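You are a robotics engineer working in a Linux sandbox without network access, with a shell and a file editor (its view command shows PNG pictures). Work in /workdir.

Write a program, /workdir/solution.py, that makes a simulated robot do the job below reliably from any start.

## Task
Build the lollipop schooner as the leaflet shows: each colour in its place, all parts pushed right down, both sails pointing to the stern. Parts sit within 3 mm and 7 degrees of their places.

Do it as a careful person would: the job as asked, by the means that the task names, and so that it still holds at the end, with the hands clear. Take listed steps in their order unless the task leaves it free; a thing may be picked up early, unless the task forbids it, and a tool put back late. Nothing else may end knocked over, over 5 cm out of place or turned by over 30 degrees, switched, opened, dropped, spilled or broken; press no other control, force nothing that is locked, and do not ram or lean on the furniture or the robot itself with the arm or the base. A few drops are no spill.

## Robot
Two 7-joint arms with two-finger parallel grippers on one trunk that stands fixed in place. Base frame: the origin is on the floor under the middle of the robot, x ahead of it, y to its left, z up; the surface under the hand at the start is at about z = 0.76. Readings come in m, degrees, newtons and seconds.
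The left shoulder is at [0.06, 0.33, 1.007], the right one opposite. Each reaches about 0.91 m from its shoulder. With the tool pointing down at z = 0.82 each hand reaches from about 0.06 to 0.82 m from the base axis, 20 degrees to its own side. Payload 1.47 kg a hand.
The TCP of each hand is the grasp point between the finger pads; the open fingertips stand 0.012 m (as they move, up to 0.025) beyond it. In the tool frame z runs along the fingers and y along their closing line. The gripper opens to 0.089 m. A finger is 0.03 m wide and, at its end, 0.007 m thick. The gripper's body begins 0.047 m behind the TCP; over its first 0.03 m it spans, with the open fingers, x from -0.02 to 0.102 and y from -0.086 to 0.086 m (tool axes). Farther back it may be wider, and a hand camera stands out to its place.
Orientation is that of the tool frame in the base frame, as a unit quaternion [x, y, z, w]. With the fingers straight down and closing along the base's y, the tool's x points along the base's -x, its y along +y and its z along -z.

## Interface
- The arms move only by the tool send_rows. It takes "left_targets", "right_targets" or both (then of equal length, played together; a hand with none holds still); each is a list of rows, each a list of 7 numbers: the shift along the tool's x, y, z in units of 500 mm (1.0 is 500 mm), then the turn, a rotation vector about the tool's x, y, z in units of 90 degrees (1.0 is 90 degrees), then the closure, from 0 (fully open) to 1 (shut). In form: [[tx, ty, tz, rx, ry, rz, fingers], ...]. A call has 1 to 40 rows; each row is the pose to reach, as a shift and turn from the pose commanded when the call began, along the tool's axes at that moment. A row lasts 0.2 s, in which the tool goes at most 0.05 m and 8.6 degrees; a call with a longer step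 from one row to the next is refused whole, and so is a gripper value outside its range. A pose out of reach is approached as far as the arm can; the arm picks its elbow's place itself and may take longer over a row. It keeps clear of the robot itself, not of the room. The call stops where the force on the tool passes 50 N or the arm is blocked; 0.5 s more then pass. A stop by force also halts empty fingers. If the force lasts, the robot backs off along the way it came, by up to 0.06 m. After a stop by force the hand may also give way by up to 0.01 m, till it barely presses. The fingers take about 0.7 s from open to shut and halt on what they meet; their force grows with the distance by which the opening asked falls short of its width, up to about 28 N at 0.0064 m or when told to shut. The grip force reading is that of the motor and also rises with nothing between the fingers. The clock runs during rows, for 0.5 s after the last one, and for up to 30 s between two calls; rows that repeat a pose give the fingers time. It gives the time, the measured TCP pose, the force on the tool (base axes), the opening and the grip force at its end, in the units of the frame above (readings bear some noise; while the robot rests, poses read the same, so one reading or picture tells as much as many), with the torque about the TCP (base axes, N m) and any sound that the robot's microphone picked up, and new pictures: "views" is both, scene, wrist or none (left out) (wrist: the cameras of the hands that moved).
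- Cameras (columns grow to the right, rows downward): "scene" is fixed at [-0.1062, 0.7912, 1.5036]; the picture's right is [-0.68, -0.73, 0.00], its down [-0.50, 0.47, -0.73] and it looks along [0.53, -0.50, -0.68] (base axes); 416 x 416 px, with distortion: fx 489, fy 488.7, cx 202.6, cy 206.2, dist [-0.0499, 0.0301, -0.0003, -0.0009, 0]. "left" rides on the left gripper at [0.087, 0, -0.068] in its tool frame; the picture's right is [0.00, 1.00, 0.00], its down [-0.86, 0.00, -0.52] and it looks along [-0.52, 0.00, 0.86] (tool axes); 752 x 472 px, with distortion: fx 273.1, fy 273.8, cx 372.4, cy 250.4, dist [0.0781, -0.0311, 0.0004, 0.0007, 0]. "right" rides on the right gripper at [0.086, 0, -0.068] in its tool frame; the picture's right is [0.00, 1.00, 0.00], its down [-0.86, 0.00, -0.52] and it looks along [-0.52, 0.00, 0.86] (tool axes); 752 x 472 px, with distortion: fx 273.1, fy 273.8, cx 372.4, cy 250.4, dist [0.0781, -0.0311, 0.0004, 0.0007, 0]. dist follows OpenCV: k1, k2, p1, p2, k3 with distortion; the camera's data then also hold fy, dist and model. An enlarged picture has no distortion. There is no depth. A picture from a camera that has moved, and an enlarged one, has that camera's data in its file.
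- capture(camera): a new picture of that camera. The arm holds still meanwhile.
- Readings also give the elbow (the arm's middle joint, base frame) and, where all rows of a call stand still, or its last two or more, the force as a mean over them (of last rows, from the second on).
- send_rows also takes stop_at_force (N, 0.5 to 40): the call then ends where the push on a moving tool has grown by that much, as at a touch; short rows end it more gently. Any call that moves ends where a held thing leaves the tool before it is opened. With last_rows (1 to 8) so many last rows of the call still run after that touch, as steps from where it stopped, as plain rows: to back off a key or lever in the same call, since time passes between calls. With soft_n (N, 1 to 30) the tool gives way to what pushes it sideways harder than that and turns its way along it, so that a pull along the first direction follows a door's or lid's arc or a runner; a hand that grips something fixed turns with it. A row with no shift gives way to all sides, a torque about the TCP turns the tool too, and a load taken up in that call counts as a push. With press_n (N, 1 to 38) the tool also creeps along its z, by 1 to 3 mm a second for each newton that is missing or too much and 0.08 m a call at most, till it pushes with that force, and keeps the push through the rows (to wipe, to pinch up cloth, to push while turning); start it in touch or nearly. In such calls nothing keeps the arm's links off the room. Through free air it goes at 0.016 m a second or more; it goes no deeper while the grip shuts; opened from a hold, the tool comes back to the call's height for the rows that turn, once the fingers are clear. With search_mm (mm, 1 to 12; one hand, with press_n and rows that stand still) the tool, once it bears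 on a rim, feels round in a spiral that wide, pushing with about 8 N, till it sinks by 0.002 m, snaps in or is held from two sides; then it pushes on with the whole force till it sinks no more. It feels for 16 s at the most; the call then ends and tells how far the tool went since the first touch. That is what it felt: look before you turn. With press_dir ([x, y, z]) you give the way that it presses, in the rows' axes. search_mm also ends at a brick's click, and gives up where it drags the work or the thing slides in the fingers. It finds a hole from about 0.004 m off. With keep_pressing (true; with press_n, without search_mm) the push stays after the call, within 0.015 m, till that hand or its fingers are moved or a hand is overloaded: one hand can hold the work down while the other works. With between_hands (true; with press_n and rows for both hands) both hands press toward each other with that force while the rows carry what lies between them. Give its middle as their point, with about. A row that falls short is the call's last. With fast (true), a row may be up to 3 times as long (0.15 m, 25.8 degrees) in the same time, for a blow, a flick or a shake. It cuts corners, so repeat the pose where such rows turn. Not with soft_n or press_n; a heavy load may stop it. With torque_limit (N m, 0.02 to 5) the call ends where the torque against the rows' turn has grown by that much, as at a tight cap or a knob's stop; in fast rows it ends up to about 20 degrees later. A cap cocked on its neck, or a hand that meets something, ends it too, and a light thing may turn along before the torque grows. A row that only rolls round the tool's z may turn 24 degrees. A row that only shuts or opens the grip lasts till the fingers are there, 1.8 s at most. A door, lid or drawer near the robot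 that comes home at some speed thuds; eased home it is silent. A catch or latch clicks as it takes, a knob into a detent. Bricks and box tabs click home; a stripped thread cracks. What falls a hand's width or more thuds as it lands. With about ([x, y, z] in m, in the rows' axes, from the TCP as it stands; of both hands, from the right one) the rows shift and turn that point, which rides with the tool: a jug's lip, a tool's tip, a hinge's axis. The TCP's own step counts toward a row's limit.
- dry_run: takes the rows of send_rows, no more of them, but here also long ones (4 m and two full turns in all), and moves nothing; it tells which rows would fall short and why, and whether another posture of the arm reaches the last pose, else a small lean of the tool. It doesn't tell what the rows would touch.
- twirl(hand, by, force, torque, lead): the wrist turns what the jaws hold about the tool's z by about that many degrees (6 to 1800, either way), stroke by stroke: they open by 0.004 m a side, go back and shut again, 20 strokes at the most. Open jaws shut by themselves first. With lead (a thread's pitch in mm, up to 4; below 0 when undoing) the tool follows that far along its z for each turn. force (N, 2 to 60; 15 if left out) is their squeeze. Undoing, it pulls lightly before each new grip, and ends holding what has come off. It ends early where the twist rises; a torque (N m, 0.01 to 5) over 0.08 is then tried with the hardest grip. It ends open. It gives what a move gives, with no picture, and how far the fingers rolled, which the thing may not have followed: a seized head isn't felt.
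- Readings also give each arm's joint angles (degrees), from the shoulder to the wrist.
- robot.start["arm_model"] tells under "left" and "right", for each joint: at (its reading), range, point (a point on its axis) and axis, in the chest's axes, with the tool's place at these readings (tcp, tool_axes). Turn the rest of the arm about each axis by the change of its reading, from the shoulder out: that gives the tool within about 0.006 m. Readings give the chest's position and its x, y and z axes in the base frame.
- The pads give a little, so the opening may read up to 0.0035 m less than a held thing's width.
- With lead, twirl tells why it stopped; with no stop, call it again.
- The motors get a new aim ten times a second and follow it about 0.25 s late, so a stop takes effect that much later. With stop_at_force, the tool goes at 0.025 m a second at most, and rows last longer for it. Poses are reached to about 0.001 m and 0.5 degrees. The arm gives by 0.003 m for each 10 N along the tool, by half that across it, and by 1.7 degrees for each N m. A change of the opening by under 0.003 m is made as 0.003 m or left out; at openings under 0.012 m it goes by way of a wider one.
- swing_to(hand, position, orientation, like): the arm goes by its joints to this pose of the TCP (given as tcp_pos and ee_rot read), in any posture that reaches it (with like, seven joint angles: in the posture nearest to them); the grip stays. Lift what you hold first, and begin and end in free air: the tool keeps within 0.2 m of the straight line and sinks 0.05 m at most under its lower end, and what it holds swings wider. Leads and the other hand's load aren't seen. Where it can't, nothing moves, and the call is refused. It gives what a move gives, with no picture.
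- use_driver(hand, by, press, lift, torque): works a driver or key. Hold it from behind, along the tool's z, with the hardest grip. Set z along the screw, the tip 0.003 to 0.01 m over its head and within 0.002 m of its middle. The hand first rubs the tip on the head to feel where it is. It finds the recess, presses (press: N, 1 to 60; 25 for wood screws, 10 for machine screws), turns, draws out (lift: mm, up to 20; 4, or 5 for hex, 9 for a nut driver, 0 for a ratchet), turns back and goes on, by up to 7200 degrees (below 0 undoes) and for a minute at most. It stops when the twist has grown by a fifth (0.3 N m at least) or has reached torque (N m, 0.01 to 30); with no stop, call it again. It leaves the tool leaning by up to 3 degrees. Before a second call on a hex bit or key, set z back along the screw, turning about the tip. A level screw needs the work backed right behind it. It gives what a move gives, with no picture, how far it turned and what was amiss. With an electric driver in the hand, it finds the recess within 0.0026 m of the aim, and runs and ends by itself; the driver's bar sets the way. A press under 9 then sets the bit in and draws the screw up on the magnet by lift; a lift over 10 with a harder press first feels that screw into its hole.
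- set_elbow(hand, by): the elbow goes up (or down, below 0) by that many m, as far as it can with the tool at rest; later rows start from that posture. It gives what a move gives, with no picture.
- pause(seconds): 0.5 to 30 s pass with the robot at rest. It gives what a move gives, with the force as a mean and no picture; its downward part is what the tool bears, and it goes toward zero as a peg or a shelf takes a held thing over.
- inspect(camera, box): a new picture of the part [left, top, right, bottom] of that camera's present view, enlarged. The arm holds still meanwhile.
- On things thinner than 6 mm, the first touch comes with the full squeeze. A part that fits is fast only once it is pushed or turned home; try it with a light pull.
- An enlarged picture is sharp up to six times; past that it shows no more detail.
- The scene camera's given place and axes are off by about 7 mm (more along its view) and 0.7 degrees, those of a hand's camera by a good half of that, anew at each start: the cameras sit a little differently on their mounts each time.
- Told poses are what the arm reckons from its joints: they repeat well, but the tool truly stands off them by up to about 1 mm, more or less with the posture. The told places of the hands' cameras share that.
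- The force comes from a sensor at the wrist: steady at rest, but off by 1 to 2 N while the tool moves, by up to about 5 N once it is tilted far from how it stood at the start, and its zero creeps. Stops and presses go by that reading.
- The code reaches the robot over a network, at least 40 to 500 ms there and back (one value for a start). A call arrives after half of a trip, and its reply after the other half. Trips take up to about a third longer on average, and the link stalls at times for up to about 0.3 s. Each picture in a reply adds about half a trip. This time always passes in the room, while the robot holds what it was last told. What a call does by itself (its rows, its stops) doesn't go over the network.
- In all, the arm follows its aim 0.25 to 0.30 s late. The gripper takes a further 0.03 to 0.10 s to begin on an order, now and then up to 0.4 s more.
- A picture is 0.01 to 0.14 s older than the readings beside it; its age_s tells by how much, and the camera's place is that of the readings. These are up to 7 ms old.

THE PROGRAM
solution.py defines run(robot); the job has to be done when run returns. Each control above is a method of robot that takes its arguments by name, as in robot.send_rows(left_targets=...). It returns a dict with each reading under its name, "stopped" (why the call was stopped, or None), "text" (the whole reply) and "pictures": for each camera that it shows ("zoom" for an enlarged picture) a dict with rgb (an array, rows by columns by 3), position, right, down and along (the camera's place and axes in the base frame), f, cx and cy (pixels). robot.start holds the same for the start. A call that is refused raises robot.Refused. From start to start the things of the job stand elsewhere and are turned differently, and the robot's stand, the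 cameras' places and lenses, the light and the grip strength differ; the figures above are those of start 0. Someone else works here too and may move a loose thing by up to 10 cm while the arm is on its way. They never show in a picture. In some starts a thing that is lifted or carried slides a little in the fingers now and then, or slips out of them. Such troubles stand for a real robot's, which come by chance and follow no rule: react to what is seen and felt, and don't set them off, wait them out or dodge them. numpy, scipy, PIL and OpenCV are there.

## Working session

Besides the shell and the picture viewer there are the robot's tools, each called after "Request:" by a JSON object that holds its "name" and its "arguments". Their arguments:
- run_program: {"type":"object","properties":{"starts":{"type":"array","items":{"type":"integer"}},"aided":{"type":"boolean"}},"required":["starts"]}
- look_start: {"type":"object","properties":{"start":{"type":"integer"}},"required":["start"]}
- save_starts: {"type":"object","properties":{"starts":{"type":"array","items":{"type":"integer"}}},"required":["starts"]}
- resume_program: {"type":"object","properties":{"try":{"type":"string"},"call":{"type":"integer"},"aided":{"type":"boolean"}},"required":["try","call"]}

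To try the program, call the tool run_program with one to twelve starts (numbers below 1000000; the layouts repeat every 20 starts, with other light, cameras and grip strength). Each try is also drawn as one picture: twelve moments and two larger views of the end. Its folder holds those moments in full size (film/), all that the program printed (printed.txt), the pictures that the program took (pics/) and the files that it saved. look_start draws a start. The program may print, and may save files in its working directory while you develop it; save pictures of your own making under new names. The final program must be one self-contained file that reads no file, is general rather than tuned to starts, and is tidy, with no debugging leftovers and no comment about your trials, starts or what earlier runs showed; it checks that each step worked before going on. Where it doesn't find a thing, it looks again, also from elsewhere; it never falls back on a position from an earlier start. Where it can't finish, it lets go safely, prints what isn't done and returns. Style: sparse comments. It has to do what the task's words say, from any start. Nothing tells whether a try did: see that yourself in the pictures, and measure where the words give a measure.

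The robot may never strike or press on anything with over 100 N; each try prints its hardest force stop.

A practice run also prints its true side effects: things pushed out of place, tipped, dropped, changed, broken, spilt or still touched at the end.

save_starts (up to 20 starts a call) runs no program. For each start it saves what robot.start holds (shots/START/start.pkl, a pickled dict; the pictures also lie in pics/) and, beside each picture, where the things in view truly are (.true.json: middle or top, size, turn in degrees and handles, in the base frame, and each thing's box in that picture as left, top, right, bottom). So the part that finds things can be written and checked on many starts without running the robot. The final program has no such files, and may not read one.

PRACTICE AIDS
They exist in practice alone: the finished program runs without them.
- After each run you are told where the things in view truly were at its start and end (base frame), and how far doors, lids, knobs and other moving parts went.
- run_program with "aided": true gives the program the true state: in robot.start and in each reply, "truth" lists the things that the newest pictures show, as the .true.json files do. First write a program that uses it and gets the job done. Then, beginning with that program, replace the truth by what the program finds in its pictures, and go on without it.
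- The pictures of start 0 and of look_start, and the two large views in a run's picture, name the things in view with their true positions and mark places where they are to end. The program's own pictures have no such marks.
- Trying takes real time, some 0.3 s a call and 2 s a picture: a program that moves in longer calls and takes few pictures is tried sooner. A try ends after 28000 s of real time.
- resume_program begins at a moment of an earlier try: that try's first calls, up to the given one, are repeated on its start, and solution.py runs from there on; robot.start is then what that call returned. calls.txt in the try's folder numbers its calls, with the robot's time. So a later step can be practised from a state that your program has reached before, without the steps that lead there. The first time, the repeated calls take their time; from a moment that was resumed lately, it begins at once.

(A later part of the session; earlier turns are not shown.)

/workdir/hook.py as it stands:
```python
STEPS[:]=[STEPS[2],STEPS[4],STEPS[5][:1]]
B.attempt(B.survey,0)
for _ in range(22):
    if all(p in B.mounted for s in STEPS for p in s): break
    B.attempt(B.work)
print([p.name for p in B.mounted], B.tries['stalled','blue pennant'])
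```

```bash
cd /workdir && rm -f hook.py && cat build.sh && ./build.sh && awk 'length>130' solution.py | head; grep -n "DBG\|DEV" solution.py; python3 -c "import solution; print('ok')"; wc solution.py; diff /tmp/solution_055.py solution.py
```

```text
#!/bin/bash
# build.sh [extra files]: solution.py from src/[a-y]_*.py
cd /workdir; cat src/[a-y]_*.py "$@" > solution.py; python3 -m py_compile solution.py
ok
  2531  16778 133825 solution.py
1800c1800
< def ways_to_push(arms, part):
---
> def ways_to_push(arms, part, variety):
1810c1810
<     merit += RNG.normal(0, 0.03, len(shifts))
---
>     merit += RNG.normal(0, 0.03 + 0.04 * variety, len(shifts))
1822c1822
<         k = gaps > 1.2 * MM
---
>         k, costs = gaps > 1.2 * MM, costs + RNG.normal(0, 0.4 * variety, len(costs))
2380c2380
<         for arm, q, T, stroke, rolls in ways_to_push(self.arms, part):
---
>         for arm, q, T, stroke, rolls in ways_to_push(self.arms, part, min(self.tries['stalled', part.kind], 3)):
2392c2392,2393
<                 arm.line(start, shifted(start, stroke), step=0.003, stop_at_force=4)
---
>                 if arm.line(start, shifted(start, stroke), step=0.003, stop_at_force=4):
>                     self.tries['stalled', part.kind] += 1
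```

Request:
{"name": "run_program", "arguments": {"starts": [230,231,232,233,234,235,236,237,238,239]}}

```text
start 230: the program ran to its end; ended at 879 s after 436 calls; force stops 0; side effects: none; picture: runs/058_start230/film.png
truly, at the start (base frame, m): boat hull middle [0.494, 0.238, 0.789], turned -92.0 degrees; mast middle [0.423, 0.577, 0.867], turned -89.0 degrees; red sail middle [0.57, 0.493, 0.817], turned -89.0 degrees; yellow pennant middle [0.502, 0.683, 0.779], turned 46.0 degrees; mast middle [0.425, 0.502, 0.867], turned -89.0 degrees; white sail middle [0.505, 0.501, 0.817], turned -89.0 degrees; blue pennant middle [0.403, 0.678, 0.779], turned -92.0 degrees; red lollipop middle [0.673, 0.02, 0.769], turned -125.0 degrees; teal lollipop middle [0.663, -0.064, 0.773], turned -24.0 degrees; teal lollipop middle [0.493, -0.183, 0.779], turned -39.0 degrees; red lollipop middle [0.486, -0.22, 0.774], turned -84.0 degrees; white cabin middle [0.406, -0.183, 0.786], turned 130.0 degrees; small lifebuoy middle [0.384, -0.058, 0.772], turned 114.0 degrees; red rudder middle [0.49, -0.228, 0.766], turned 153.0 degrees; lollipop board middle [0.512, -0.065, 0.785], turned -90.0 degrees; rigging board middle [0.494, 0.558, 0.782], turned -89.0 degrees
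truly, at the end (base frame, m): boat hull middle [0.494, 0.238, 0.789], turned -92.0 degrees; mast middle [0.495, 0.265, 0.881], turned 113.0 degrees; red sail middle [0.492, 0.194, 0.904], turned -92.0 degrees; yellow pennant middle [0.491, 0.18, 0.97], turned -92.0 degrees; mast middle [0.49, 0.162, 0.881], turned -101.0 degrees; white sail middle [0.498, 0.307, 0.904], turned -93.0 degrees; blue pennant middle [0.496, 0.283, 0.969], turned -91.0 degrees; red lollipop middle [0.458, 0.194, 0.825], turned -11.0 degrees; teal lollipop middle [0.461, 0.243, 0.825], turned -61.0 degrees; teal lollipop middle [0.525, 0.192, 0.825], turned -44.0 degrees; red lollipop middle [0.526, 0.239, 0.825], turned -13.0 degrees; white cabin middle [0.497, 0.321, 0.827], turned -93.0 degrees; small lifebuoy middle [0.497, 0.321, 0.842], turned 178.0 degrees; red rudder middle [0.5, 0.388, 0.799], turned -93.0 degrees; side plate middle [0.48, -0.49, 0.77], turned -90.0 degrees; rigging board middle [0.493, 0.558, 0.782], turned -89.0 degrees
Trouble: the red lollipop is not where it was.
The schooner is built.

start 231: the program ran to its end; ended at 1201 s after 676 calls; force stops 0; side effects: none; picture: runs/058_start231/film.png
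truly, at the start (base frame, m): boat hull middle [0.51, 0.115, 0.789], turned -136.0 degrees; mast middle [0.432, 0.449, 0.867], turned -90.0 degrees; red sail middle [0.577, 0.363, 0.817], turned -90.0 degrees; yellow pennant middle [0.556, 0.541, 0.779], turned 80.0 degrees; mast middle [0.432, 0.374, 0.867], turned -90.0 degrees; white sail middle [0.512, 0.373, 0.817], turned -90.0 degrees; blue pennant middle [0.557, 0.478, 0.779], turned -90.0 degrees; red lollipop middle [0.609, -0.121, 0.782], turned 172.0 degrees; teal lollipop middle [0.576, -0.183, 0.811], turned -93.0 degrees; teal lollipop middle [0.52, -0.343, 0.782], turned -120.0 degrees; red lollipop middle [0.528, -0.23, 0.782], turned 21.0 degrees; white cabin middle [0.459, -0.096, 0.786], turned 48.0 degrees; small lifebuoy middle [0.394, -0.342, 0.774], turned 67.0 degrees; red rudder middle [0.392, -0.211, 0.775], turned 143.0 degrees; rigging board middle [0.502, 0.43, 0.782], turned -90.0 degrees; lollipop board middle [0.501, -0.208, 0.785], turned -93.0 degrees
truly, at the end (base frame, m): boat hull middle [0.51, 0.115, 0.789], turned -136.0 degrees; mast middle [0.53, 0.134, 0.881], turned -146.0 degrees; red sail middle [0.48, 0.084, 0.904], turned -138.0 degrees; yellow pennant middle [0.469, 0.074, 0.97], turned -136.0 degrees; mast middle [0.456, 0.062, 0.881], turned -129.0 degrees; white sail middle [0.56, 0.164, 0.903], turned -135.0 degrees; blue pennant middle [0.543, 0.147, 0.97], turned -135.0 degrees; red lollipop middle [0.536, 0.094, 0.825], turned -151.0 degrees; teal lollipop middle [0.502, 0.06, 0.825], turned -169.0 degrees; teal lollipop middle [0.49, 0.141, 0.825], turned -13.0 degrees; red lollipop middle [0.455, 0.108, 0.825], turned 66.0 degrees; white cabin middle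 [0.57, 0.173, 0.827], turned 44.0 degrees; small lifebuoy middle [0.57, 0.174, 0.842], turned -133.0 degrees; red rudder middle [0.617, 0.22, 0.799], turned -135.0 degrees; side plate middle [0.48, -0.64, 0.77], turned -90.0 degrees; rigging board middle [0.502, 0.43, 0.782], turned -90.0 degrees
Trouble: the blue pennant is the other way up.
Trouble: the main pennant does not sit right.
Trouble: the fore pennant does not sit right.
Trouble: the blue pennant cannot be passed to the other hand.
Trouble: the main pennant does not go on.
Trouble: the left arm was stopped on its way.
The schooner is built.

start 232: the program ran to its end; ended at 783 s after 404 calls; force stops 0; side effects: none; picture: runs/058_start232/film.png
truly, at the start (base frame, m): boat hull middle [0.438, 0.053, 0.789], turned -93.0 degrees; mast middle [0.34, 0.375, 0.867], turned -90.0 degrees; red sail middle [0.485, 0.287, 0.817], turned -90.0 degrees; yellow pennant middle [0.31, 0.467, 0.779], turned 46.0 degrees; mast middle [0.34, 0.3, 0.867], turned -90.0 degrees; white sail middle [0.42, 0.297, 0.817], turned -90.0 degrees; blue pennant middle [0.446, 0.51, 0.77], turned -167.0 degrees; red lollipop middle [0.38, -0.294, 0.778], turned 23.0 degrees; teal lollipop middle [0.424, -0.279, 0.778], turned -171.0 degrees; teal lollipop middle [0.42, -0.335, 0.782], turned -166.0 degrees; red lollipop middle [0.489, -0.291, 0.793], turned -169.0 degrees; white cabin middle [0.312, -0.184, 0.786], turned 11.0 degrees; small lifebuoy middle [0.296, -0.328, 0.775], turned 43.0 degrees; red rudder middle [0.299, -0.385, 0.774], turned 161.0 degrees; rigging board middle [0.41, 0.355, 0.782], turned -90.0 degrees; schooner leaflet middle [0.67, 0.03, 0.893], turned -90.0 degrees
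truly, at the end (base frame, m): boat hull middle [0.438, 0.053, 0.789], turned -93.0 degrees; mast middle [0.439, 0.08, 0.881], turned -130.0 degrees; red sail middle [0.436, 0.008, 0.905], turned -93.0 degrees; yellow pennant middle [0.435, -0.007, 0.97], turned -92.0 degrees; mast middle [0.435, -0.024, 0.881], turned -126.0 degrees; white sail middle [0.442, 0.123, 0.904], turned -93.0 degrees; blue pennant middle [0.44, 0.099, 0.969], turned -93.0 degrees; red lollipop middle [0.403, 0.01, 0.825], turned -61.0 degrees; teal lollipop middle [0.406, 0.057, 0.825], turned 171.0 degrees; teal lollipop middle [0.469, 0.007, 0.825], turned -140.0 degrees; red lollipop middle [0.47, 0.055, 0.825], turned 123.0 degrees; white cabin middle [0.442, 0.136, 0.827], turned -93.0 degrees; small lifebuoy middle [0.442, 0.137, 0.842], turned -3.0 degrees; red rudder middle [0.445, 0.203, 0.799], turned -93.0 degrees; rigging board middle [0.409, 0.354, 0.782], turned -90.0 degrees; wrapped whale biscuit middle [0.597, 0.597, 0.813], turned -54.0 degrees
The schooner is built.

start 233: the program ran to its end; ended at 888 s after 444 calls; force stops 0; side effects: none; picture: runs/058_start233/film.png
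truly, at the start (base frame, m): boat hull middle [0.483, 0.244, 0.789], turned -101.0 degrees; mast middle [0.439, 0.576, 0.867], turned -90.0 degrees; red sail middle [0.585, 0.489, 0.817], turned -90.0 degrees; yellow pennant middle [0.56, 0.699, 0.77], turned 172.0 degrees; mast middle [0.44, 0.501, 0.867], turned -90.0 degrees; white sail middle [0.52, 0.499, 0.817], turned -90.0 degrees; blue pennant middle [0.386, 0.578, 0.779], turned 23.0 degrees; red lollipop middle [0.62, 0.048, 0.782], turned 26.0 degrees; teal lollipop middle [0.543, -0.04, 0.778], turned -10.0 degrees; teal lollipop middle [0.516, -0.121, 0.778], turned 178.0 degrees; red lollipop middle [0.562, -0.098, 0.794], turned -63.0 degrees; white cabin middle [0.415, -0.17, 0.786], turned -80.0 degrees; small lifebuoy middle [0.549, -0.188, 0.775], turned 171.0 degrees; red rudder middle [0.469, -0.233, 0.766], turned 146.0 degrees; rigging board middle [0.509, 0.557, 0.782], turned -90.0 degrees; lollipop board middle [0.512, -0.065, 0.785], turned -90.0 degrees
truly, at the end (base frame, m): boat hull middle [0.474, 0.247, 0.789], turned -102.0 degrees; mast middle [0.458, 0.173, 0.881], turned -137.0 degrees; red sail middle [0.465, 0.204, 0.904], turned -102.0 degrees; yellow pennant middle [0.461, 0.19, 0.97], turned -102.0 degrees; mast middle [0.48, 0.273, 0.881], turned -114.0 degrees; white sail middle [0.489, 0.314, 0.904], turned -102.0 degrees; blue pennant middle [0.484, 0.29, 0.97], turned -102.0 degrees; red lollipop middle [0.433, 0.209, 0.825], turned 106.0 degrees; teal lollipop middle [0.443, 0.257, 0.825], turned 14.0 degrees; red lollipop middle [0.507, 0.243, 0.825], turned 101.0 degrees; white cabin middle [0.492, 0.328, 0.827], turned -102.0 degrees; small lifebuoy middle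 [0.493, 0.327, 0.842], turned 78.0 degrees; red rudder middle [0.506, 0.393, 0.799], turned -101.0 degrees; side plate middle [0.48, -0.49, 0.77], turned -90.0 degrees; rigging board middle [0.509, 0.557, 0.782], turned -90.0 degrees
The schooner is built.

start 234: the program ran to its end; ended at 753 s after 412 calls; force stops 0; side effects: none; picture: runs/058_start234/film.png
truly, at the start (base frame, m): boat hull middle [0.422, 0.255, 0.789], turned 102.0 degrees; mast middle [0.372, 0.612, 0.867], turned -90.0 degrees; red sail middle [0.517, 0.525, 0.817], turned -90.0 degrees; yellow pennant middle [0.466, 0.676, 0.779], turned -152.0 degrees; mast middle [0.372, 0.537, 0.867], turned -90.0 degrees; white sail middle [0.452, 0.535, 0.817], turned -90.0 degrees; blue pennant middle [0.39, 0.688, 0.779], turned -169.0 degrees; red lollipop middle [0.558, 0.044, 0.782], turned 25.0 degrees; teal lollipop middle [0.53, -0.041, 0.811], turned -91.0 degrees; teal lollipop middle [0.563, -0.158, 0.778], turned -2.0 degrees; red lollipop middle [0.633, -0.08, 0.769], turned -93.0 degrees; white cabin middle [0.469, -0.095, 0.786], turned -175.0 degrees; small lifebuoy middle [0.384, -0.057, 0.775], turned -64.0 degrees; red rudder middle [0.369, -0.151, 0.775], turned 23.0 degrees; lollipop board middle [0.456, -0.069, 0.785], turned -91.0 degrees; rigging board middle [0.442, 0.592, 0.782], turned -90.0 degrees
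truly, at the end (base frame, m): boat hull middle [0.422, 0.255, 0.789], turned 102.0 degrees; mast middle [0.405, 0.329, 0.881], turned -128.0 degrees; red sail middle [0.412, 0.298, 0.904], turned 102.0 degrees; yellow pennant middle [0.409, 0.312, 0.97], turned 101.0 degrees; mast middle [0.427, 0.228, 0.881], turned -134.0 degrees; white sail middle [0.437, 0.187, 0.903], turned 103.0 degrees; blue pennant middle [0.432, 0.21, 0.97], turned 103.0 degrees; red lollipop middle [0.444, 0.306, 0.825], turned -43.0 degrees; teal lollipop middle [0.38, 0.292, 0.825], turned 49.0 degrees; teal lollipop middle [0.455, 0.259, 0.825], turned -69.0 degrees; red lollipop middle [0.391, 0.245, 0.825], turned 14.0 degrees; white cabin middle [0.439, 0.174, 0.827], turned -78.0 degrees; small lifebuoy middle [0.439, 0.175, 0.842], turned 13.0 degrees; red rudder middle [0.454, 0.109, 0.799], turned 103.0 degrees; side plate middle [0.43, -0.49, 0.77], turned -90.0 degrees; rigging board middle [0.442, 0.592, 0.782], turned -90.0 degrees
Trouble: no hold on the white sail.
The schooner is built.

start 235: the program ran to its end; ended at 794 s after 458 calls; force stops 0; side effects: none; picture: runs/058_start235/film.png
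truly, at the start (base frame, m): boat hull middle [0.475, 0.145, 0.789], turned -95.0 degrees; mast middle [0.435, 0.488, 0.867], turned -88.0 degrees; red sail middle [0.583, 0.405, 0.817], turned -88.0 degrees; yellow pennant middle [0.544, 0.529, 0.779], turned -113.0 degrees; mast middle [0.438, 0.413, 0.867], turned -88.0 degrees; white sail middle [0.518, 0.413, 0.817], turned -88.0 degrees; blue pennant middle [0.415, 0.379, 0.779], turned -176.0 degrees; red lollipop middle [0.669, -0.127, 0.769], turned -155.0 degrees; teal lollipop middle [0.647, -0.189, 0.774], turned -86.0 degrees; teal lollipop middle [0.662, -0.309, 0.773], turned 130.0 degrees; red lollipop middle [0.52, -0.203, 0.778], turned -138.0 degrees; white cabin middle [0.526, -0.104, 0.786], turned 42.0 degrees; small lifebuoy middle [0.387, -0.157, 0.773], turned -30.0 degrees; red rudder middle [0.527, -0.263, 0.775], turned 25.0 degrees; rigging board middle [0.506, 0.47, 0.782], turned -88.0 degrees; striped menu card middle [0.744, 0.506, 0.802], turned -55.0 degrees
truly, at the end (base frame, m): boat hull middle [0.474, 0.145, 0.789], turned -95.0 degrees; mast middle [0.468, 0.07, 0.881], turned -151.0 degrees; red sail middle [0.471, 0.102, 0.904], turned -95.0 degrees; yellow pennant middle [0.47, 0.088, 0.97], turned -95.0 degrees; mast middle [0.477, 0.172, 0.881], turned -128.0 degrees; white sail middle [0.481, 0.215, 0.903], turned -95.0 degrees; blue pennant middle [0.479, 0.191, 0.969], turned -95.0 degrees; red lollipop middle [0.437, 0.102, 0.825], turned -69.0 degrees; teal lollipop middle [0.503, 0.097, 0.825], turned 166.0 degrees; teal lollipop middle [0.443, 0.152, 0.825], turned 42.0 degrees; red lollipop middle [0.506, 0.145, 0.825], turned 129.0 degrees; white cabin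 middle [0.481, 0.228, 0.827], turned 85.0 degrees; small lifebuoy middle [0.481, 0.228, 0.842], turned 85.0 degrees; red rudder middle [0.486, 0.295, 0.799], turned -92.0 degrees; rigging board middle [0.504, 0.468, 0.782], turned -89.0 degrees; side plate middle [0.48, -0.59, 0.77], turned -90.0 degrees
Trouble: the white sail is not to be seen in the hand.
The schooner is built.

start 236: the program ran to its end; ended at 1036 s after 529 calls; force stops 0; side effects: none; picture: runs/058_start236/film.png
truly, at the start (base frame, m): boat hull middle [0.348, 0.055, 0.789], turned -99.0 degrees; mast middle [0.342, 0.385, 0.867], turned -90.0 degrees; red sail middle [0.487, 0.297, 0.817], turned -90.0 degrees; yellow pennant middle [0.274, 0.254, 0.765], turned 92.0 degrees; mast middle [0.342, 0.31, 0.867], turned -90.0 degrees; white sail middle [0.422, 0.307, 0.817], turned -90.0 degrees; blue pennant middle [0.419, 0.4, 0.779], turned -86.0 degrees; red lollipop middle [0.481, -0.206, 0.811], turned -94.0 degrees; teal lollipop middle [0.475, -0.267, 0.811], turned -94.0 degrees; teal lollipop middle [0.454, -0.493, 0.769], turned -148.0 degrees; red lollipop middle [0.472, -0.326, 0.811], turned -94.0 degrees; white cabin middle [0.391, -0.337, 0.786], turned -143.0 degrees; small lifebuoy middle [0.417, -0.182, 0.775], turned 110.0 degrees; red rudder middle [0.425, -0.244, 0.775], turned 137.0 degrees; lollipop board middle [0.399, -0.291, 0.785], turned -94.0 degrees; rigging board middle [0.412, 0.365, 0.782], turned -90.0 degrees
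truly, at the end (base frame, m): boat hull middle [0.348, 0.055, 0.789], turned -99.0 degrees; mast middle [0.352, 0.082, 0.881], turned -133.0 degrees; red sail middle [0.341, 0.012, 0.904], turned -99.0 degrees; yellow pennant middle [0.339, -0.001, 0.969], turned -98.0 degrees; mast middle [0.336, -0.02, 0.881], turned -133.0 degrees; white sail middle [0.359, 0.124, 0.903], turned -99.0 degrees; blue pennant middle [0.356, 0.1, 0.97], turned -99.0 degrees; red lollipop middle [0.381, 0.052, 0.825], turned 142.0 degrees; teal lollipop middle [0.373, 0.005, 0.825], turned 180.0 degrees; teal lollipop middle [0.315, 0.064, 0.825], turned 144.0 degrees; red lollipop middle [0.307, 0.015, 0.825], turned 131.0 degrees; white cabin middle [0.361, 0.137, 0.827], turned 81.0 degrees; small lifebuoy middle [0.361, 0.136, 0.842], turned -99.0 degrees; red rudder middle [0.371, 0.203, 0.799], turned -99.0 degrees; wrapped whale biscuit middle [0.598, 0.597, 0.813], turned -54.0 degrees; side plate middle [0.38, 0.79, 0.77], turned -90.0 degrees
The schooner is built.

start 237: the program ran to its end; ended at 848 s after 432 calls; force stops 0; side effects: none; picture: runs/058_start237/film.png
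truly, at the start (base frame, m): boat hull middle [0.49, 0.1, 0.789], turned -44.0 degrees; mast middle [0.421, 0.422, 0.867], turned -88.0 degrees; red sail middle [0.568, 0.34, 0.817], turned -88.0 degrees; yellow pennant middle [0.552, 0.431, 0.779], turned -11.0 degrees; mast middle [0.423, 0.347, 0.867], turned -88.0 degrees; white sail middle [0.503, 0.348, 0.817], turned -88.0 degrees; blue pennant middle [0.411, 0.507, 0.779], turned 114.0 degrees; red lollipop middle [0.557, -0.108, 0.782], turned 145.0 degrees; teal lollipop middle [0.532, -0.154, 0.782], turned 14.0 degrees; teal lollipop middle [0.492, -0.459, 0.769], turned -30.0 degrees; red lollipop middle [0.575, -0.243, 0.811], turned -93.0 degrees; white cabin middle [0.477, -0.131, 0.786], turned -99.0 degrees; small lifebuoy middle [0.51, -0.287, 0.775], turned -130.0 degrees; red rudder middle [0.445, -0.235, 0.775], turned -89.0 degrees; lollipop board middle [0.502, -0.21, 0.785], turned -93.0 degrees; rigging board middle [0.491, 0.405, 0.782], turned -88.0 degrees
truly, at the end (base frame, m): boat hull middle [0.486, 0.103, 0.789], turned -45.0 degrees; mast middle [0.467, 0.121, 0.881], turned -156.0 degrees; red sail middle [0.517, 0.071, 0.904], turned -44.0 degrees; yellow pennant middle [0.528, 0.06, 0.97], turned -45.0 degrees; mast middle [0.54, 0.048, 0.881], turned -136.0 degrees; white sail middle [0.437, 0.151, 0.904], turned -45.0 degrees; blue pennant middle [0.454, 0.134, 0.97], turned -45.0 degrees; red lollipop middle [0.495, 0.047, 0.825], turned 106.0 degrees; teal lollipop middle [0.461, 0.082, 0.825], turned 75.0 degrees; teal lollipop middle [0.541, 0.094, 0.825], turned -7.0 degrees; red lollipop middle [0.507, 0.129, 0.825], turned 129.0 degrees; white cabin middle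 [0.427, 0.162, 0.827], turned 135.0 degrees; small lifebuoy middle [0.427, 0.162, 0.842], turned -45.0 degrees; red rudder middle [0.38, 0.208, 0.799], turned -43.0 degrees; rigging board middle [0.491, 0.405, 0.782], turned -88.0 degrees; side plate middle [0.48, -0.64, 0.77], turned -90.0 degrees
Trouble: the main pennant does not sit right.
The schooner is built.

start 238: the program ran to its end; ended at 841 s after 419 calls; force stops 0; side effects: none; picture: runs/058_start238/film.png
truly, at the start (base frame, m): boat hull middle [0.438, 0.108, 0.789], turned -91.0 degrees; mast middle [0.342, 0.435, 0.867], turned -90.0 degrees; red sail middle [0.487, 0.347, 0.817], turned -90.0 degrees; yellow pennant middle [0.288, 0.328, 0.779], turned -46.0 degrees; mast middle [0.342, 0.36, 0.867], turned -90.0 degrees; white sail middle [0.422, 0.357, 0.817], turned -90.0 degrees; blue pennant middle [0.366, 0.524, 0.779], turned 27.0 degrees; red lollipop middle [0.447, -0.106, 0.778], turned 179.0 degrees; teal lollipop middle [0.533, -0.171, 0.774], turned -5.0 degrees; teal lollipop middle [0.497, -0.342, 0.79], turned 104.0 degrees; red lollipop middle [0.517, -0.254, 0.792], turned 76.0 degrees; white cabin middle [0.281, -0.07, 0.783], turned 73.0 degrees; small lifebuoy middle [0.439, -0.26, 0.775], turned 82.0 degrees; red rudder middle [0.275, -0.22, 0.77], turned -165.0 degrees; lollipop board middle [0.412, -0.215, 0.785], turned -90.0 degrees; schooner leaflet middle [0.67, 0.08, 0.893], turned -90.0 degrees
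truly, at the end (base frame, m): boat hull middle [0.439, 0.108, 0.789], turned -91.0 degrees; mast middle [0.439, 0.135, 0.881], turned -139.0 degrees; red sail middle [0.438, 0.064, 0.904], turned -91.0 degrees; yellow pennant middle [0.437, 0.05, 0.97], turned -90.0 degrees; mast middle [0.437, 0.032, 0.881], turned -68.0 degrees; white sail middle [0.442, 0.177, 0.904], turned -94.0 degrees; blue pennant middle [0.439, 0.153, 0.97], turned -90.0 degrees; red lollipop middle [0.405, 0.064, 0.825], turned 109.0 degrees; teal lollipop middle [0.405, 0.111, 0.825], turned 86.0 degrees; teal lollipop middle [0.472, 0.062, 0.825], turned 169.0 degrees; red lollipop middle [0.472, 0.111, 0.825], turned 72.0 degrees; white cabin middle [0.44, 0.191, 0.827], turned -91.0 degrees; small lifebuoy middle [0.44, 0.19, 0.842], turned 180.0 degrees; red rudder middle [0.441, 0.258, 0.799], turned -90.0 degrees; rigging board middle [0.412, 0.415, 0.782], turned -90.0 degrees; side plate middle [0.38, -0.64, 0.77], turned -90.0 degrees
Trouble: the red sail did not come along.
The schooner is built.

start 239: the program ran to its end; ended at 828 s after 404 calls; force stops 0; side effects: none; picture: runs/058_start239/film.png
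truly, at the start (base frame, m): boat hull middle [0.524, 0.191, 0.789], turned -92.0 degrees; mast middle [0.384, 0.548, 0.867], turned -93.0 degrees; red sail middle [0.523, 0.452, 0.817], turned -93.0 degrees; yellow pennant middle [0.481, 0.583, 0.779], turned -128.0 degrees; mast middle [0.379, 0.473, 0.867], turned -93.0 degrees; white sail middle [0.459, 0.466, 0.817], turned -93.0 degrees; blue pennant middle [0.425, 0.622, 0.779], turned 143.0 degrees; red lollipop middle [0.538, -0.026, 0.811], turned -90.0 degrees; teal lollipop middle [0.64, -0.099, 0.769], turned 33.0 degrees; teal lollipop middle [0.474, -0.199, 0.778], turned 39.0 degrees; red lollipop middle [0.466, -0.294, 0.769], turned -33.0 degrees; white cabin middle [0.41, -0.113, 0.786], turned 73.0 degrees; small lifebuoy middle [0.344, -0.15, 0.775], turned 112.0 degrees; red rudder middle [0.358, -0.242, 0.789], turned 28.0 degrees; lollipop board middle [0.462, -0.115, 0.785], turned -90.0 degrees; rigging board middle [0.452, 0.524, 0.782], turned -93.0 degrees
truly, at the end (base frame, m): boat hull middle [0.524, 0.191, 0.789], turned -92.0 degrees; mast middle [0.526, 0.218, 0.881], turned -132.0 degrees; red sail middle [0.522, 0.148, 0.904], turned -92.0 degrees; yellow pennant middle [0.522, 0.133, 0.97], turned -93.0 degrees; mast middle [0.521, 0.116, 0.881], turned -134.0 degrees; white sail middle [0.528, 0.261, 0.904], turned -92.0 degrees; blue pennant middle [0.527, 0.236, 0.97], turned -93.0 degrees; red lollipop middle [0.558, 0.193, 0.825], turned 28.0 degrees; teal lollipop middle [0.492, 0.197, 0.825], turned 115.0 degrees; teal lollipop middle [0.555, 0.145, 0.825], turned -146.0 degrees; red lollipop middle [0.489, 0.147, 0.825], turned -47.0 degrees; white cabin middle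 [0.528, 0.274, 0.827], turned 88.0 degrees; small lifebuoy middle [0.528, 0.274, 0.842], turned 178.0 degrees; red rudder middle [0.531, 0.341, 0.799], turned -92.0 degrees; rigging board middle [0.452, 0.524, 0.782], turned -94.0 degrees; side plate middle [0.43, -0.54, 0.77], turned -90.0 degrees
The schooner is built.
```

```bash
cd /workdir && cp solution.py /tmp/solution_058.py && cat chk.py; ls runs/058_start233 runs/058_start233/film; cat runs/058_start233/printed.txt
```

```text
# chk.py < text: errors of the true end poses against the hull
import re,sys,numpy as np
P={'red rudder':[(-124,0,-11)],'white cabin':[(-57.5,0,17.5)],'small lifebuoy':[(-57.5,0,32)],'mast':[(0,0,71),(102,0,71)],'red lollipop':[(22,33,15),(70,-33,15)],'teal lollipop':[(70,33,15),(22,-33,15)],
'white sail':[(-41.5,0,94)],'red sail':[(102-31.5,0,94)],'blue pennant':[(-16.5,0,160)],'yellow pennant':[(85.5,0,160)]}
for l in sys.stdin:
    it=[(n.strip(),np.array(eval(p))*1e3,float(a)) for n,p,a in re.findall(r'([a-z ]+) middle (\[[^\]]*\]), turned (-?[\d.]+)',l)]
    if not it: continue
    _,h,a=[i for i in it if i[0]=='boat hull'][0]; r=np.radians(a); R=np.array([[np.cos(r),-np.sin(r),0],[np.sin(r),np.cos(r),0],[0,0,1]]); o=h-R@[25,0,0]; o[2]=810
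    s=[]
    for n,p,b in it:
        if n in P:
            d=min(((p-o)@R-q for q in P[n]),key=np.linalg.norm); k={'white cabin':180,'small lifebuoy':90}.get(n,360); t=0 if 'mast' in n or 'lolli' in n else (b-a+k/2)%k-k/2
            s.append(f"{n.split()[0][0]}{n.split()[-1][:3]} {d[0]:.1f},{d[1]:.1f}/{d[2]:.0f}/{t:.0f}")
    print(len(s),'; '.join(s))
runs/058_start233:
calls.txt
film
film.png
pics
printed.txt
solution.py

runs/058_start233/film:
00_0s.png
01_28s.png
02_81s.png
03_120s.png
04_166s.png
05_220s.png
06_274s.png
07_342s.png
08_423s.png
09_586s.png
10_729s.png
11_888s.png
The schooner is built.
```

View /workdir/runs/058_start233/film.png

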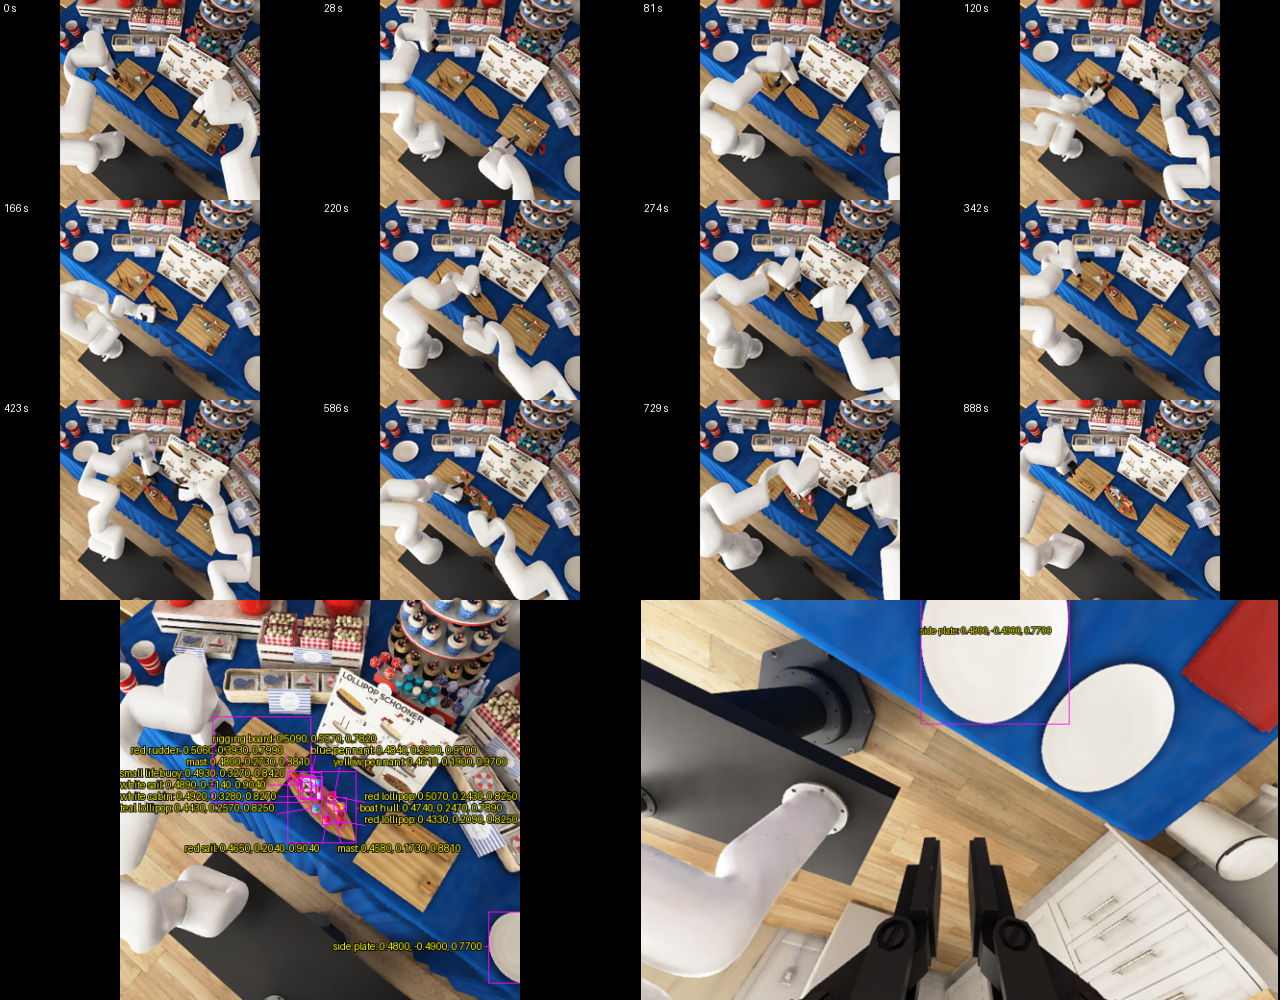

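```bash
cd /workdir && ls runs/058_start233/pics | grep png | tail -14; cat v/pick.py; cat > /tmp/ends.txt <<'E'
boat hull middle [0.494, 0.238, 0.789], turned -92.0 degrees; mast middle [0.495, 0.265, 0.881], turned 113.0 degrees; red sail middle [0.492, 0.194, 0.904], turned -92.0 degrees; yellow pennant middle [0.491, 0.18, 0.97], turned -92.0 degrees; mast middle [0.49, 0.162, 0.881], turned -101.0 degrees; white sail middle [0.498, 0.307, 0.904], turned -93.0 degrees; blue pennant middle [0.496, 0.283, 0.969], turned -91.0 degrees; red lollipop middle [0.458, 0.194, 0.825], turned -11.0 degrees; teal lollipop middle [0.461, 0.243, 0.825], turned -61.0 degrees; teal lollipop middle [0.525, 0.192, 0.825], turned -44.0 degrees; red lollipop middle [0.526, 0.239, 0.825], turned -13.0 degrees; white cabin middle [0.497, 0.321, 0.827], turned -93.0 degrees; small lifebuoy middle [0.497, 0.321, 0.842], turned 178.0 degrees; red rudder middle [0.5, 0.388, 0.799], turned -93.0 degrees
boat hull middle [0.51, 0.115, 0.789], turned -136.0 degrees; mast middle [0.53, 0.134, 0.881], turned -146.0 degrees; red sail middle [0.48, 0.084, 0.904], turned -138.0 degrees; yellow pennant middle [0.469, 0.074, 0.97], turned -136.0 degrees; mast middle [0.456, 0.062, 0.881], turned -129.0 degrees; white sail middle [0.56, 0.164, 0.903], turned -135.0 degrees; blue pennant middle [0.543, 0.147, 0.97], turned -135.0 degrees; red lollipop middle [0.536, 0.094, 0.825], turned -151.0 degrees; teal lollipop middle [0.502, 0.06, 0.825], turned -169.0 degrees; teal lollipop middle [0.49, 0.141, 0.825], turned -13.0 degrees; red lollipop middle [0.455, 0.108, 0.825], turned 66.0 degrees; white cabin middle [0.57, 0.173, 0.827], turned 44.0 degrees; small lifebuoy middle [0.57, 0.174, 0.842], turned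 -133.0 degrees; red rudder middle [0.617, 0.22, 0.799], turned -135.0 degrees
boat hull middle [0.438, 0.053, 0.789], turned -93.0 degrees; mast middle [0.439, 0.08, 0.881], turned -130.0 degrees; red sail middle [0.436, 0.008, 0.905], turned -93.0 degrees; yellow pennant middle [0.435, -0.007, 0.97], turned -92.0 degrees; mast middle [0.435, -0.024, 0.881], turned -126.0 degrees; white sail middle [0.442, 0.123, 0.904], turned -93.0 degrees; blue pennant middle [0.44, 0.099, 0.969], turned -93.0 degrees; red lollipop middle [0.403, 0.01, 0.825], turned -61.0 degrees; teal lollipop middle [0.406, 0.057, 0.825], turned 171.0 degrees; teal lollipop middle [0.469, 0.007, 0.825], turned -140.0 degrees; red lollipop middle [0.47, 0.055, 0.825], turned 123.0 degrees; white cabin middle [0.442, 0.136, 0.827], turned -93.0 degrees; small lifebuoy middle [0.442, 0.137, 0.842], turned -3.0 degrees; red rudder middle [0.445, 0.203, 0.799], turned -93.0 degrees
boat hull middle [0.474, 0.247, 0.789], turned -102.0 degrees; mast middle [0.458, 0.173, 0.881], turned -137.0 degrees; red sail middle [0.465, 0.204, 0.904], turned -102.0 degrees; yellow pennant middle [0.461, 0.19, 0.97], turned -102.0 degrees; mast middle [0.48, 0.273, 0.881], turned -114.0 degrees; white sail middle [0.489, 0.314, 0.904], turned -102.0 degrees; blue pennant middle [0.484, 0.29, 0.97], turned -102.0 degrees; red lollipop middle [0.433, 0.209, 0.825], turned 106.0 degrees; teal lollipop middle [0.443, 0.257, 0.825], turned 14.0 degrees; red lollipop middle [0.507, 0.243, 0.825], turned 101.0 degrees; white cabin middle [0.492, 0.328, 0.827], turned -102.0 degrees; small lifebuoy middle [0.493, 0.327, 0.842], turned 78.0 degrees; red rudder middle [0.506, 0.393, 0.799], turned -101.0 degrees
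boat hull middle [0.422, 0.255, 0.789], turned 102.0 degrees; mast middle [0.405, 0.329, 0.881], turned -128.0 degrees; red sail middle [0.412, 0.298, 0.904], turned 102.0 degrees; yellow pennant middle [0.409, 0.312, 0.97], turned 101.0 degrees; mast middle [0.427, 0.228, 0.881], turned -134.0 degrees; white sail middle [0.437, 0.187, 0.903], turned 103.0 degrees; blue pennant middle [0.432, 0.21, 0.97], turned 103.0 degrees; red lollipop middle [0.444, 0.306, 0.825], turned -43.0 degrees; teal lollipop middle [0.38, 0.292, 0.825], turned 49.0 degrees; teal lollipop middle [0.455, 0.259, 0.825], turned -69.0 degrees; red lollipop middle [0.391, 0.245, 0.825], turned 14.0 degrees; white cabin middle [0.439, 0.174, 0.827], turned -78.0 degrees; small lifebuoy middle [0.439, 0.175, 0.842], turned 13.0 degrees; red rudder middle [0.454, 0.109, 0.799], turned 103.0 degrees
boat hull middle [0.474, 0.145, 0.789], turned -95.0 degrees; mast middle [0.468, 0.07, 0.881], turned -151.0 degrees; red sail middle [0.471, 0.102, 0.904], turned -95.0 degrees; yellow pennant middle [0.47, 0.088, 0.97], turned -95.0 degrees; mast middle [0.477, 0.172, 0.881], turned -128.0 degrees; white sail middle [0.481, 0.215, 0.903], turned -95.0 degrees; blue pennant middle [0.479, 0.191, 0.969], turned -95.0 degrees; red lollipop middle [0.437, 0.102, 0.825], turned -69.0 degrees; teal lollipop middle [0.503, 0.097, 0.825], turned 166.0 degrees; teal lollipop middle [0.443, 0.152, 0.825], turned 42.0 degrees; red lollipop middle [0.506, 0.145, 0.825], turned 129.0 degrees; white cabin middle [0.481, 0.228, 0.827], turned 85.0 degrees; small lifebuoy middle [0.481, 0.228, 0.842], turned 85.0 degrees; red rudder middle [0.486, 0.295, 0.799], turned -92.0 degrees
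boat hull middle [0.348, 0.055, 0.789], turned -99.0 degrees; mast middle [0.352, 0.082, 0.881], turned -133.0 degrees; red sail middle [0.341, 0.012, 0.904], turned -99.0 degrees; yellow pennant middle [0.339, -0.001, 0.969], turned -98.0 degrees; mast middle [0.336, -0.02, 0.881], turned -133.0 degrees; white sail middle [0.359, 0.124, 0.903], turned -99.0 degrees; blue pennant middle [0.356, 0.1, 0.97], turned -99.0 degrees; red lollipop middle [0.381, 0.052, 0.825], turned 142.0 degrees; teal lollipop middle [0.373, 0.005, 0.825], turned 180.0 degrees; teal lollipop middle [0.315, 0.064, 0.825], turned 144.0 degrees; red lollipop middle [0.307, 0.015, 0.825], turned 131.0 degrees; white cabin middle [0.361, 0.137, 0.827], turned 81.0 degrees; small lifebuoy middle [0.361, 0.136, 0.842], turned -99.0 degrees; red rudder middle [0.371, 0.203, 0.799], turned -99.0 degrees
boat hull middle [0.486, 0.103, 0.789], turned -45.0 degrees; mast middle [0.467, 0.121, 0.881], turned -156.0 degrees; red sail middle [0.517, 0.071, 0.904], turned -44.0 degrees; yellow pennant middle [0.528, 0.06, 0.97], turned -45.0 degrees; mast middle [0.54, 0.048, 0.881], turned -136.0 degrees; white sail middle [0.437, 0.151, 0.904], turned -45.0 degrees; blue pennant middle [0.454, 0.134, 0.97], turned -45.0 degrees; red lollipop middle [0.495, 0.047, 0.825], turned 106.0 degrees; teal lollipop middle [0.461, 0.082, 0.825], turned 75.0 degrees; teal lollipop middle [0.541, 0.094, 0.825], turned -7.0 degrees; red lollipop middle [0.507, 0.129, 0.825], turned 129.0 degrees; white cabin middle [0.427, 0.162, 0.827], turned 135.0 degrees; small lifebuoy middle [0.427, 0.162, 0.842], turned -45.0 degrees; red rudder middle [0.38, 0.208, 0.799], turned -43.0 degrees
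boat hull middle [0.439, 0.108, 0.789], turned -91.0 degrees; mast middle [0.439, 0.135, 0.881], turned -139.0 degrees; red sail middle [0.438, 0.064, 0.904], turned -91.0 degrees; yellow pennant middle [0.437, 0.05, 0.97], turned -90.0 degrees; mast middle [0.437, 0.032, 0.881], turned -68.0 degrees; white sail middle [0.442, 0.177, 0.904], turned -94.0 degrees; blue pennant middle [0.439, 0.153, 0.97], turned -90.0 degrees; red lollipop middle [0.405, 0.064, 0.825], turned 109.0 degrees; teal lollipop middle [0.405, 0.111, 0.825], turned 86.0 degrees; teal lollipop middle [0.472, 0.062, 0.825], turned 169.0 degrees; red lollipop middle [0.472, 0.111, 0.825], turned 72.0 degrees; white cabin middle [0.44, 0.191, 0.827], turned -91.0 degrees; small lifebuoy middle [0.44, 0.19, 0.842], turned 180.0 degrees; red rudder middle [0.441, 0.258, 0.799], turned -90.0 degrees
boat hull middle [0.524, 0.191, 0.789], turned -92.0 degrees; mast middle [0.526, 0.218, 0.881], turned -132.0 degrees; red sail middle [0.522, 0.148, 0.904], turned -92.0 degrees; yellow pennant middle [0.522, 0.133, 0.97], turned -93.0 degrees; mast middle [0.521, 0.116, 0.881], turned -134.0 degrees; white sail middle [0.528, 0.261, 0.904], turned -92.0 degrees; blue pennant middle [0.527, 0.236, 0.97], turned -93.0 degrees; red lollipop middle [0.558, 0.193, 0.825], turned 28.0 degrees; teal lollipop middle [0.492, 0.197, 0.825], turned 115.0 degrees; teal lollipop middle [0.555, 0.145, 0.825], turned -146.0 degrees; red lollipop middle [0.489, 0.147, 0.825], turned -47.0 degrees; white cabin middle [0.528, 0.274, 0.827], turned 88.0 degrees; small lifebuoy middle [0.528, 0.274, 0.842], turned 178.0 degrees; red rudder middle [0.531, 0.341, 0.799], turned -92.0 degrees
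E
python3 chk.py < /tmp/ends.txt
```

```text
460_zoom.png
461_zoom.png
462_zoom.png
466_zoom.png
469_left.png
471_left.png
473_left.png
475_left.png
479_zoom.png
481_zoom.png
482_zoom.png
483_zoom.png
486_zoom.png
488_zoom.png
import sys,glob,cv2,numpy as np,os
d=sys.argv[1]; W,H=400,252; ims=[]
for k in sys.argv[2:]:
    f=glob.glob(f'runs/{d}/pics/{k}_*.png')[0]
    c=cv2.resize(cv2.imread(f),(W,H),interpolation=cv2.INTER_AREA); cv2.putText(c,k,(4,18),0,0.6,(0,255,0),2); ims.append(c)
while len(ims)%4: ims.append(np.zeros((H,W,3),np.uint8))
cv2.imwrite('v/a.jpg',np.vstack([np.hstack(ims[i:i+4]) for i in range(0,len(ims),4)]),[1,88])
13 mmas -2.0,0.1/0/0; rsai -1.5,-0.5/0/0; ypen -2.4,-1.0/0/0; mmas -0.9,-1.3/0/0; wsai -2.6,1.6/0/-1; bpen -3.5,0.4/-1/1; rlol 0.2,-1.4/0/0; tlol -0.8,-0.2/0/0; tlol -0.1,-0.4/0/0; rlol 0.9,-1.1/0/0; wcab -0.6,0.1/-0/-1; slif -0.6,0.1/0/0; rrud -1.1,0.8/0/-1
13 mmas -2.6,0.2/0/0; rsai -2.4,1.5/0/-2; ypen -2.5,1.0/0/0; mmas -1.3,0.6/0/0; wsai -3.5,-0.5/-1/1; bpen -4.5,-0.1/0/1; rlol -1.1,0.2/0/0; tlol -1.0,1.0/0/0; tlol -0.7,0.4/0/0; rlol -0.6,-0.2/0/0; wcab -1.0,-0.0/-0/0; slif -1.6,-0.8/0/3; rrud -0.9,-1.2/0/1
13 mmas -2.0,-0.4/0/0; rsai -0.5,0.4/1/0; ypen -0.4,0.1/0/1; mmas 0.1,1.0/0/0; wsai -3.6,0.3/0/0; bpen -4.5,-0.4/-1/0; rlol -0.2,0.3/0/0; tlol 0.7,0.8/0/0; tlol -0.7,0.4/0/0; rlol -0.7,-1.1/0/0; wcab -0.6,-0.3/-0/0; slif -1.6,-0.4/0/0; rrud -1.2,-0.9/0/0
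12 mmas -1.3,-0.3/0/0; rsai -1.6,0.1/0/0; ypen -2.0,-0.9/0/0; mmas -1.7,0.5/0/0; wsai -2.2,0.7/0/0; bpen -2.6,0.8/0/0; rlol 0.7,0.8/0/0; tlol -0.3,0.6/0/0; rlol 0.1,0.1/0/0; wcab -0.5,0.8/-0/0; slif 0.3,2.0/0/0; rrud -0.5,0.9/0/1
13 mmas -1.1,1.2/0/0; rsai -1.4,0.8/0/0; ypen -2.0,0.9/0/-1; mmas -2.4,0.7/0/0; wsai -3.1,-0.5/-1/1; bpen -4.6,-0.4/0/1; rlol 0.3,0.9/0/0; tlol -0.1,0.4/0/0; tlol 0.1,-0.1/0/0; rlol -0.3,-0.6/0/0; wcab -0.3,0.2/-0/0; slif 0.7,0.0/0/1; rrud -0.5,-0.9/0/1
13 mmas -1.8,0.6/0/0; rsai -2.4,0.8/0/0; ypen -3.4,1.0/0/0; mmas -2.2,0.6/0/0; wsai -3.8,0.9/-1/0; bpen -4.8,1.0/-1/0; rlol 1.1,-0.1/0/0; tlol 0.3,0.1/0/0; tlol -1.3,1.5/0/0; rlol 0.2,-1.1/0/0; wcab -0.8,-0.3/-0/0; slif -0.8,-0.3/0/0; rrud -1.5,-1.1/0/3
13 mmas -2.3,-0.3/0/0; rsai -1.9,-0.2/0/0; ypen -3.8,-0.1/-1/1; mmas -1.0,-0.1/0/0; wsai -3.4,0.1/-1/0; bpen -4.2,0.9/0/0; rlol 0.8,0.1/0/0; tlol 0.5,-0.5/0/0; tlol -0.7,-1.0/0/0; rlol 0.9,-1.2/0/0; wcab -0.5,0.0/-0/0; slif 0.5,0.2/0/0; rrud -0.8,-0.4/0/0
13 mmas -1.2,-0.7/0/0; rsai -1.0,-0.7/0/1; ypen -0.4,-0.7/0/0; mmas 0.1,-0.7/0/0; wsai -2.1,-0.7/0/0; bpen -3.0,-0.7/0/0; rlol 1.0,-0.2/0/0; tlol 0.2,0.5/0/0; tlol 0.3,-0.5/0/0; rlol -0.5,0.2/0/0; wcab -0.9,0.0/-0/0; slif -0.9,0.0/0/0; rrud -0.2,-0.7/0/2
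13 mmas -2.0,-0.5/0/0; rsai -1.5,-0.2/0/0; ypen -2.5,-1.0/0/1; mmas -1.0,-0.7/0/0; wsai -2.5,1.8/0/-3; bpen -3.5,-0.8/0/1; rlol -0.4,-0.2/0/0; tlol 0.6,-1.0/0/0; tlol 0.4,0.8/0/0; rlol -0.6,-0.1/0/0; wcab -0.5,-0.4/-0/0; slif 0.5,-0.4/0/1; rrud -1.0,-0.6/0/1
13 mmas -2.1,1.1/0/0; rsai -2.5,-0.5/0/0; ypen -2.5,0.0/0/-1; mmas -1.9,-0.4/0/0; wsai -3.6,1.6/0/0; bpen -3.6,1.4/0/-1; rlol -0.2,0.9/0/0; tlol -1.9,0.8/0/0; tlol -0.1,-0.4/0/0; rlol 0.2,-0.4/0/0; wcab -0.6,1.1/-0/0; slif -0.6,1.1/0/0; rrud -1.2,1.8/0/0
```

```bash
cd /workdir && python3 v/pick.py 058_start233 460 466 469 475 479 483 486 488
```

```text
(no output)
```

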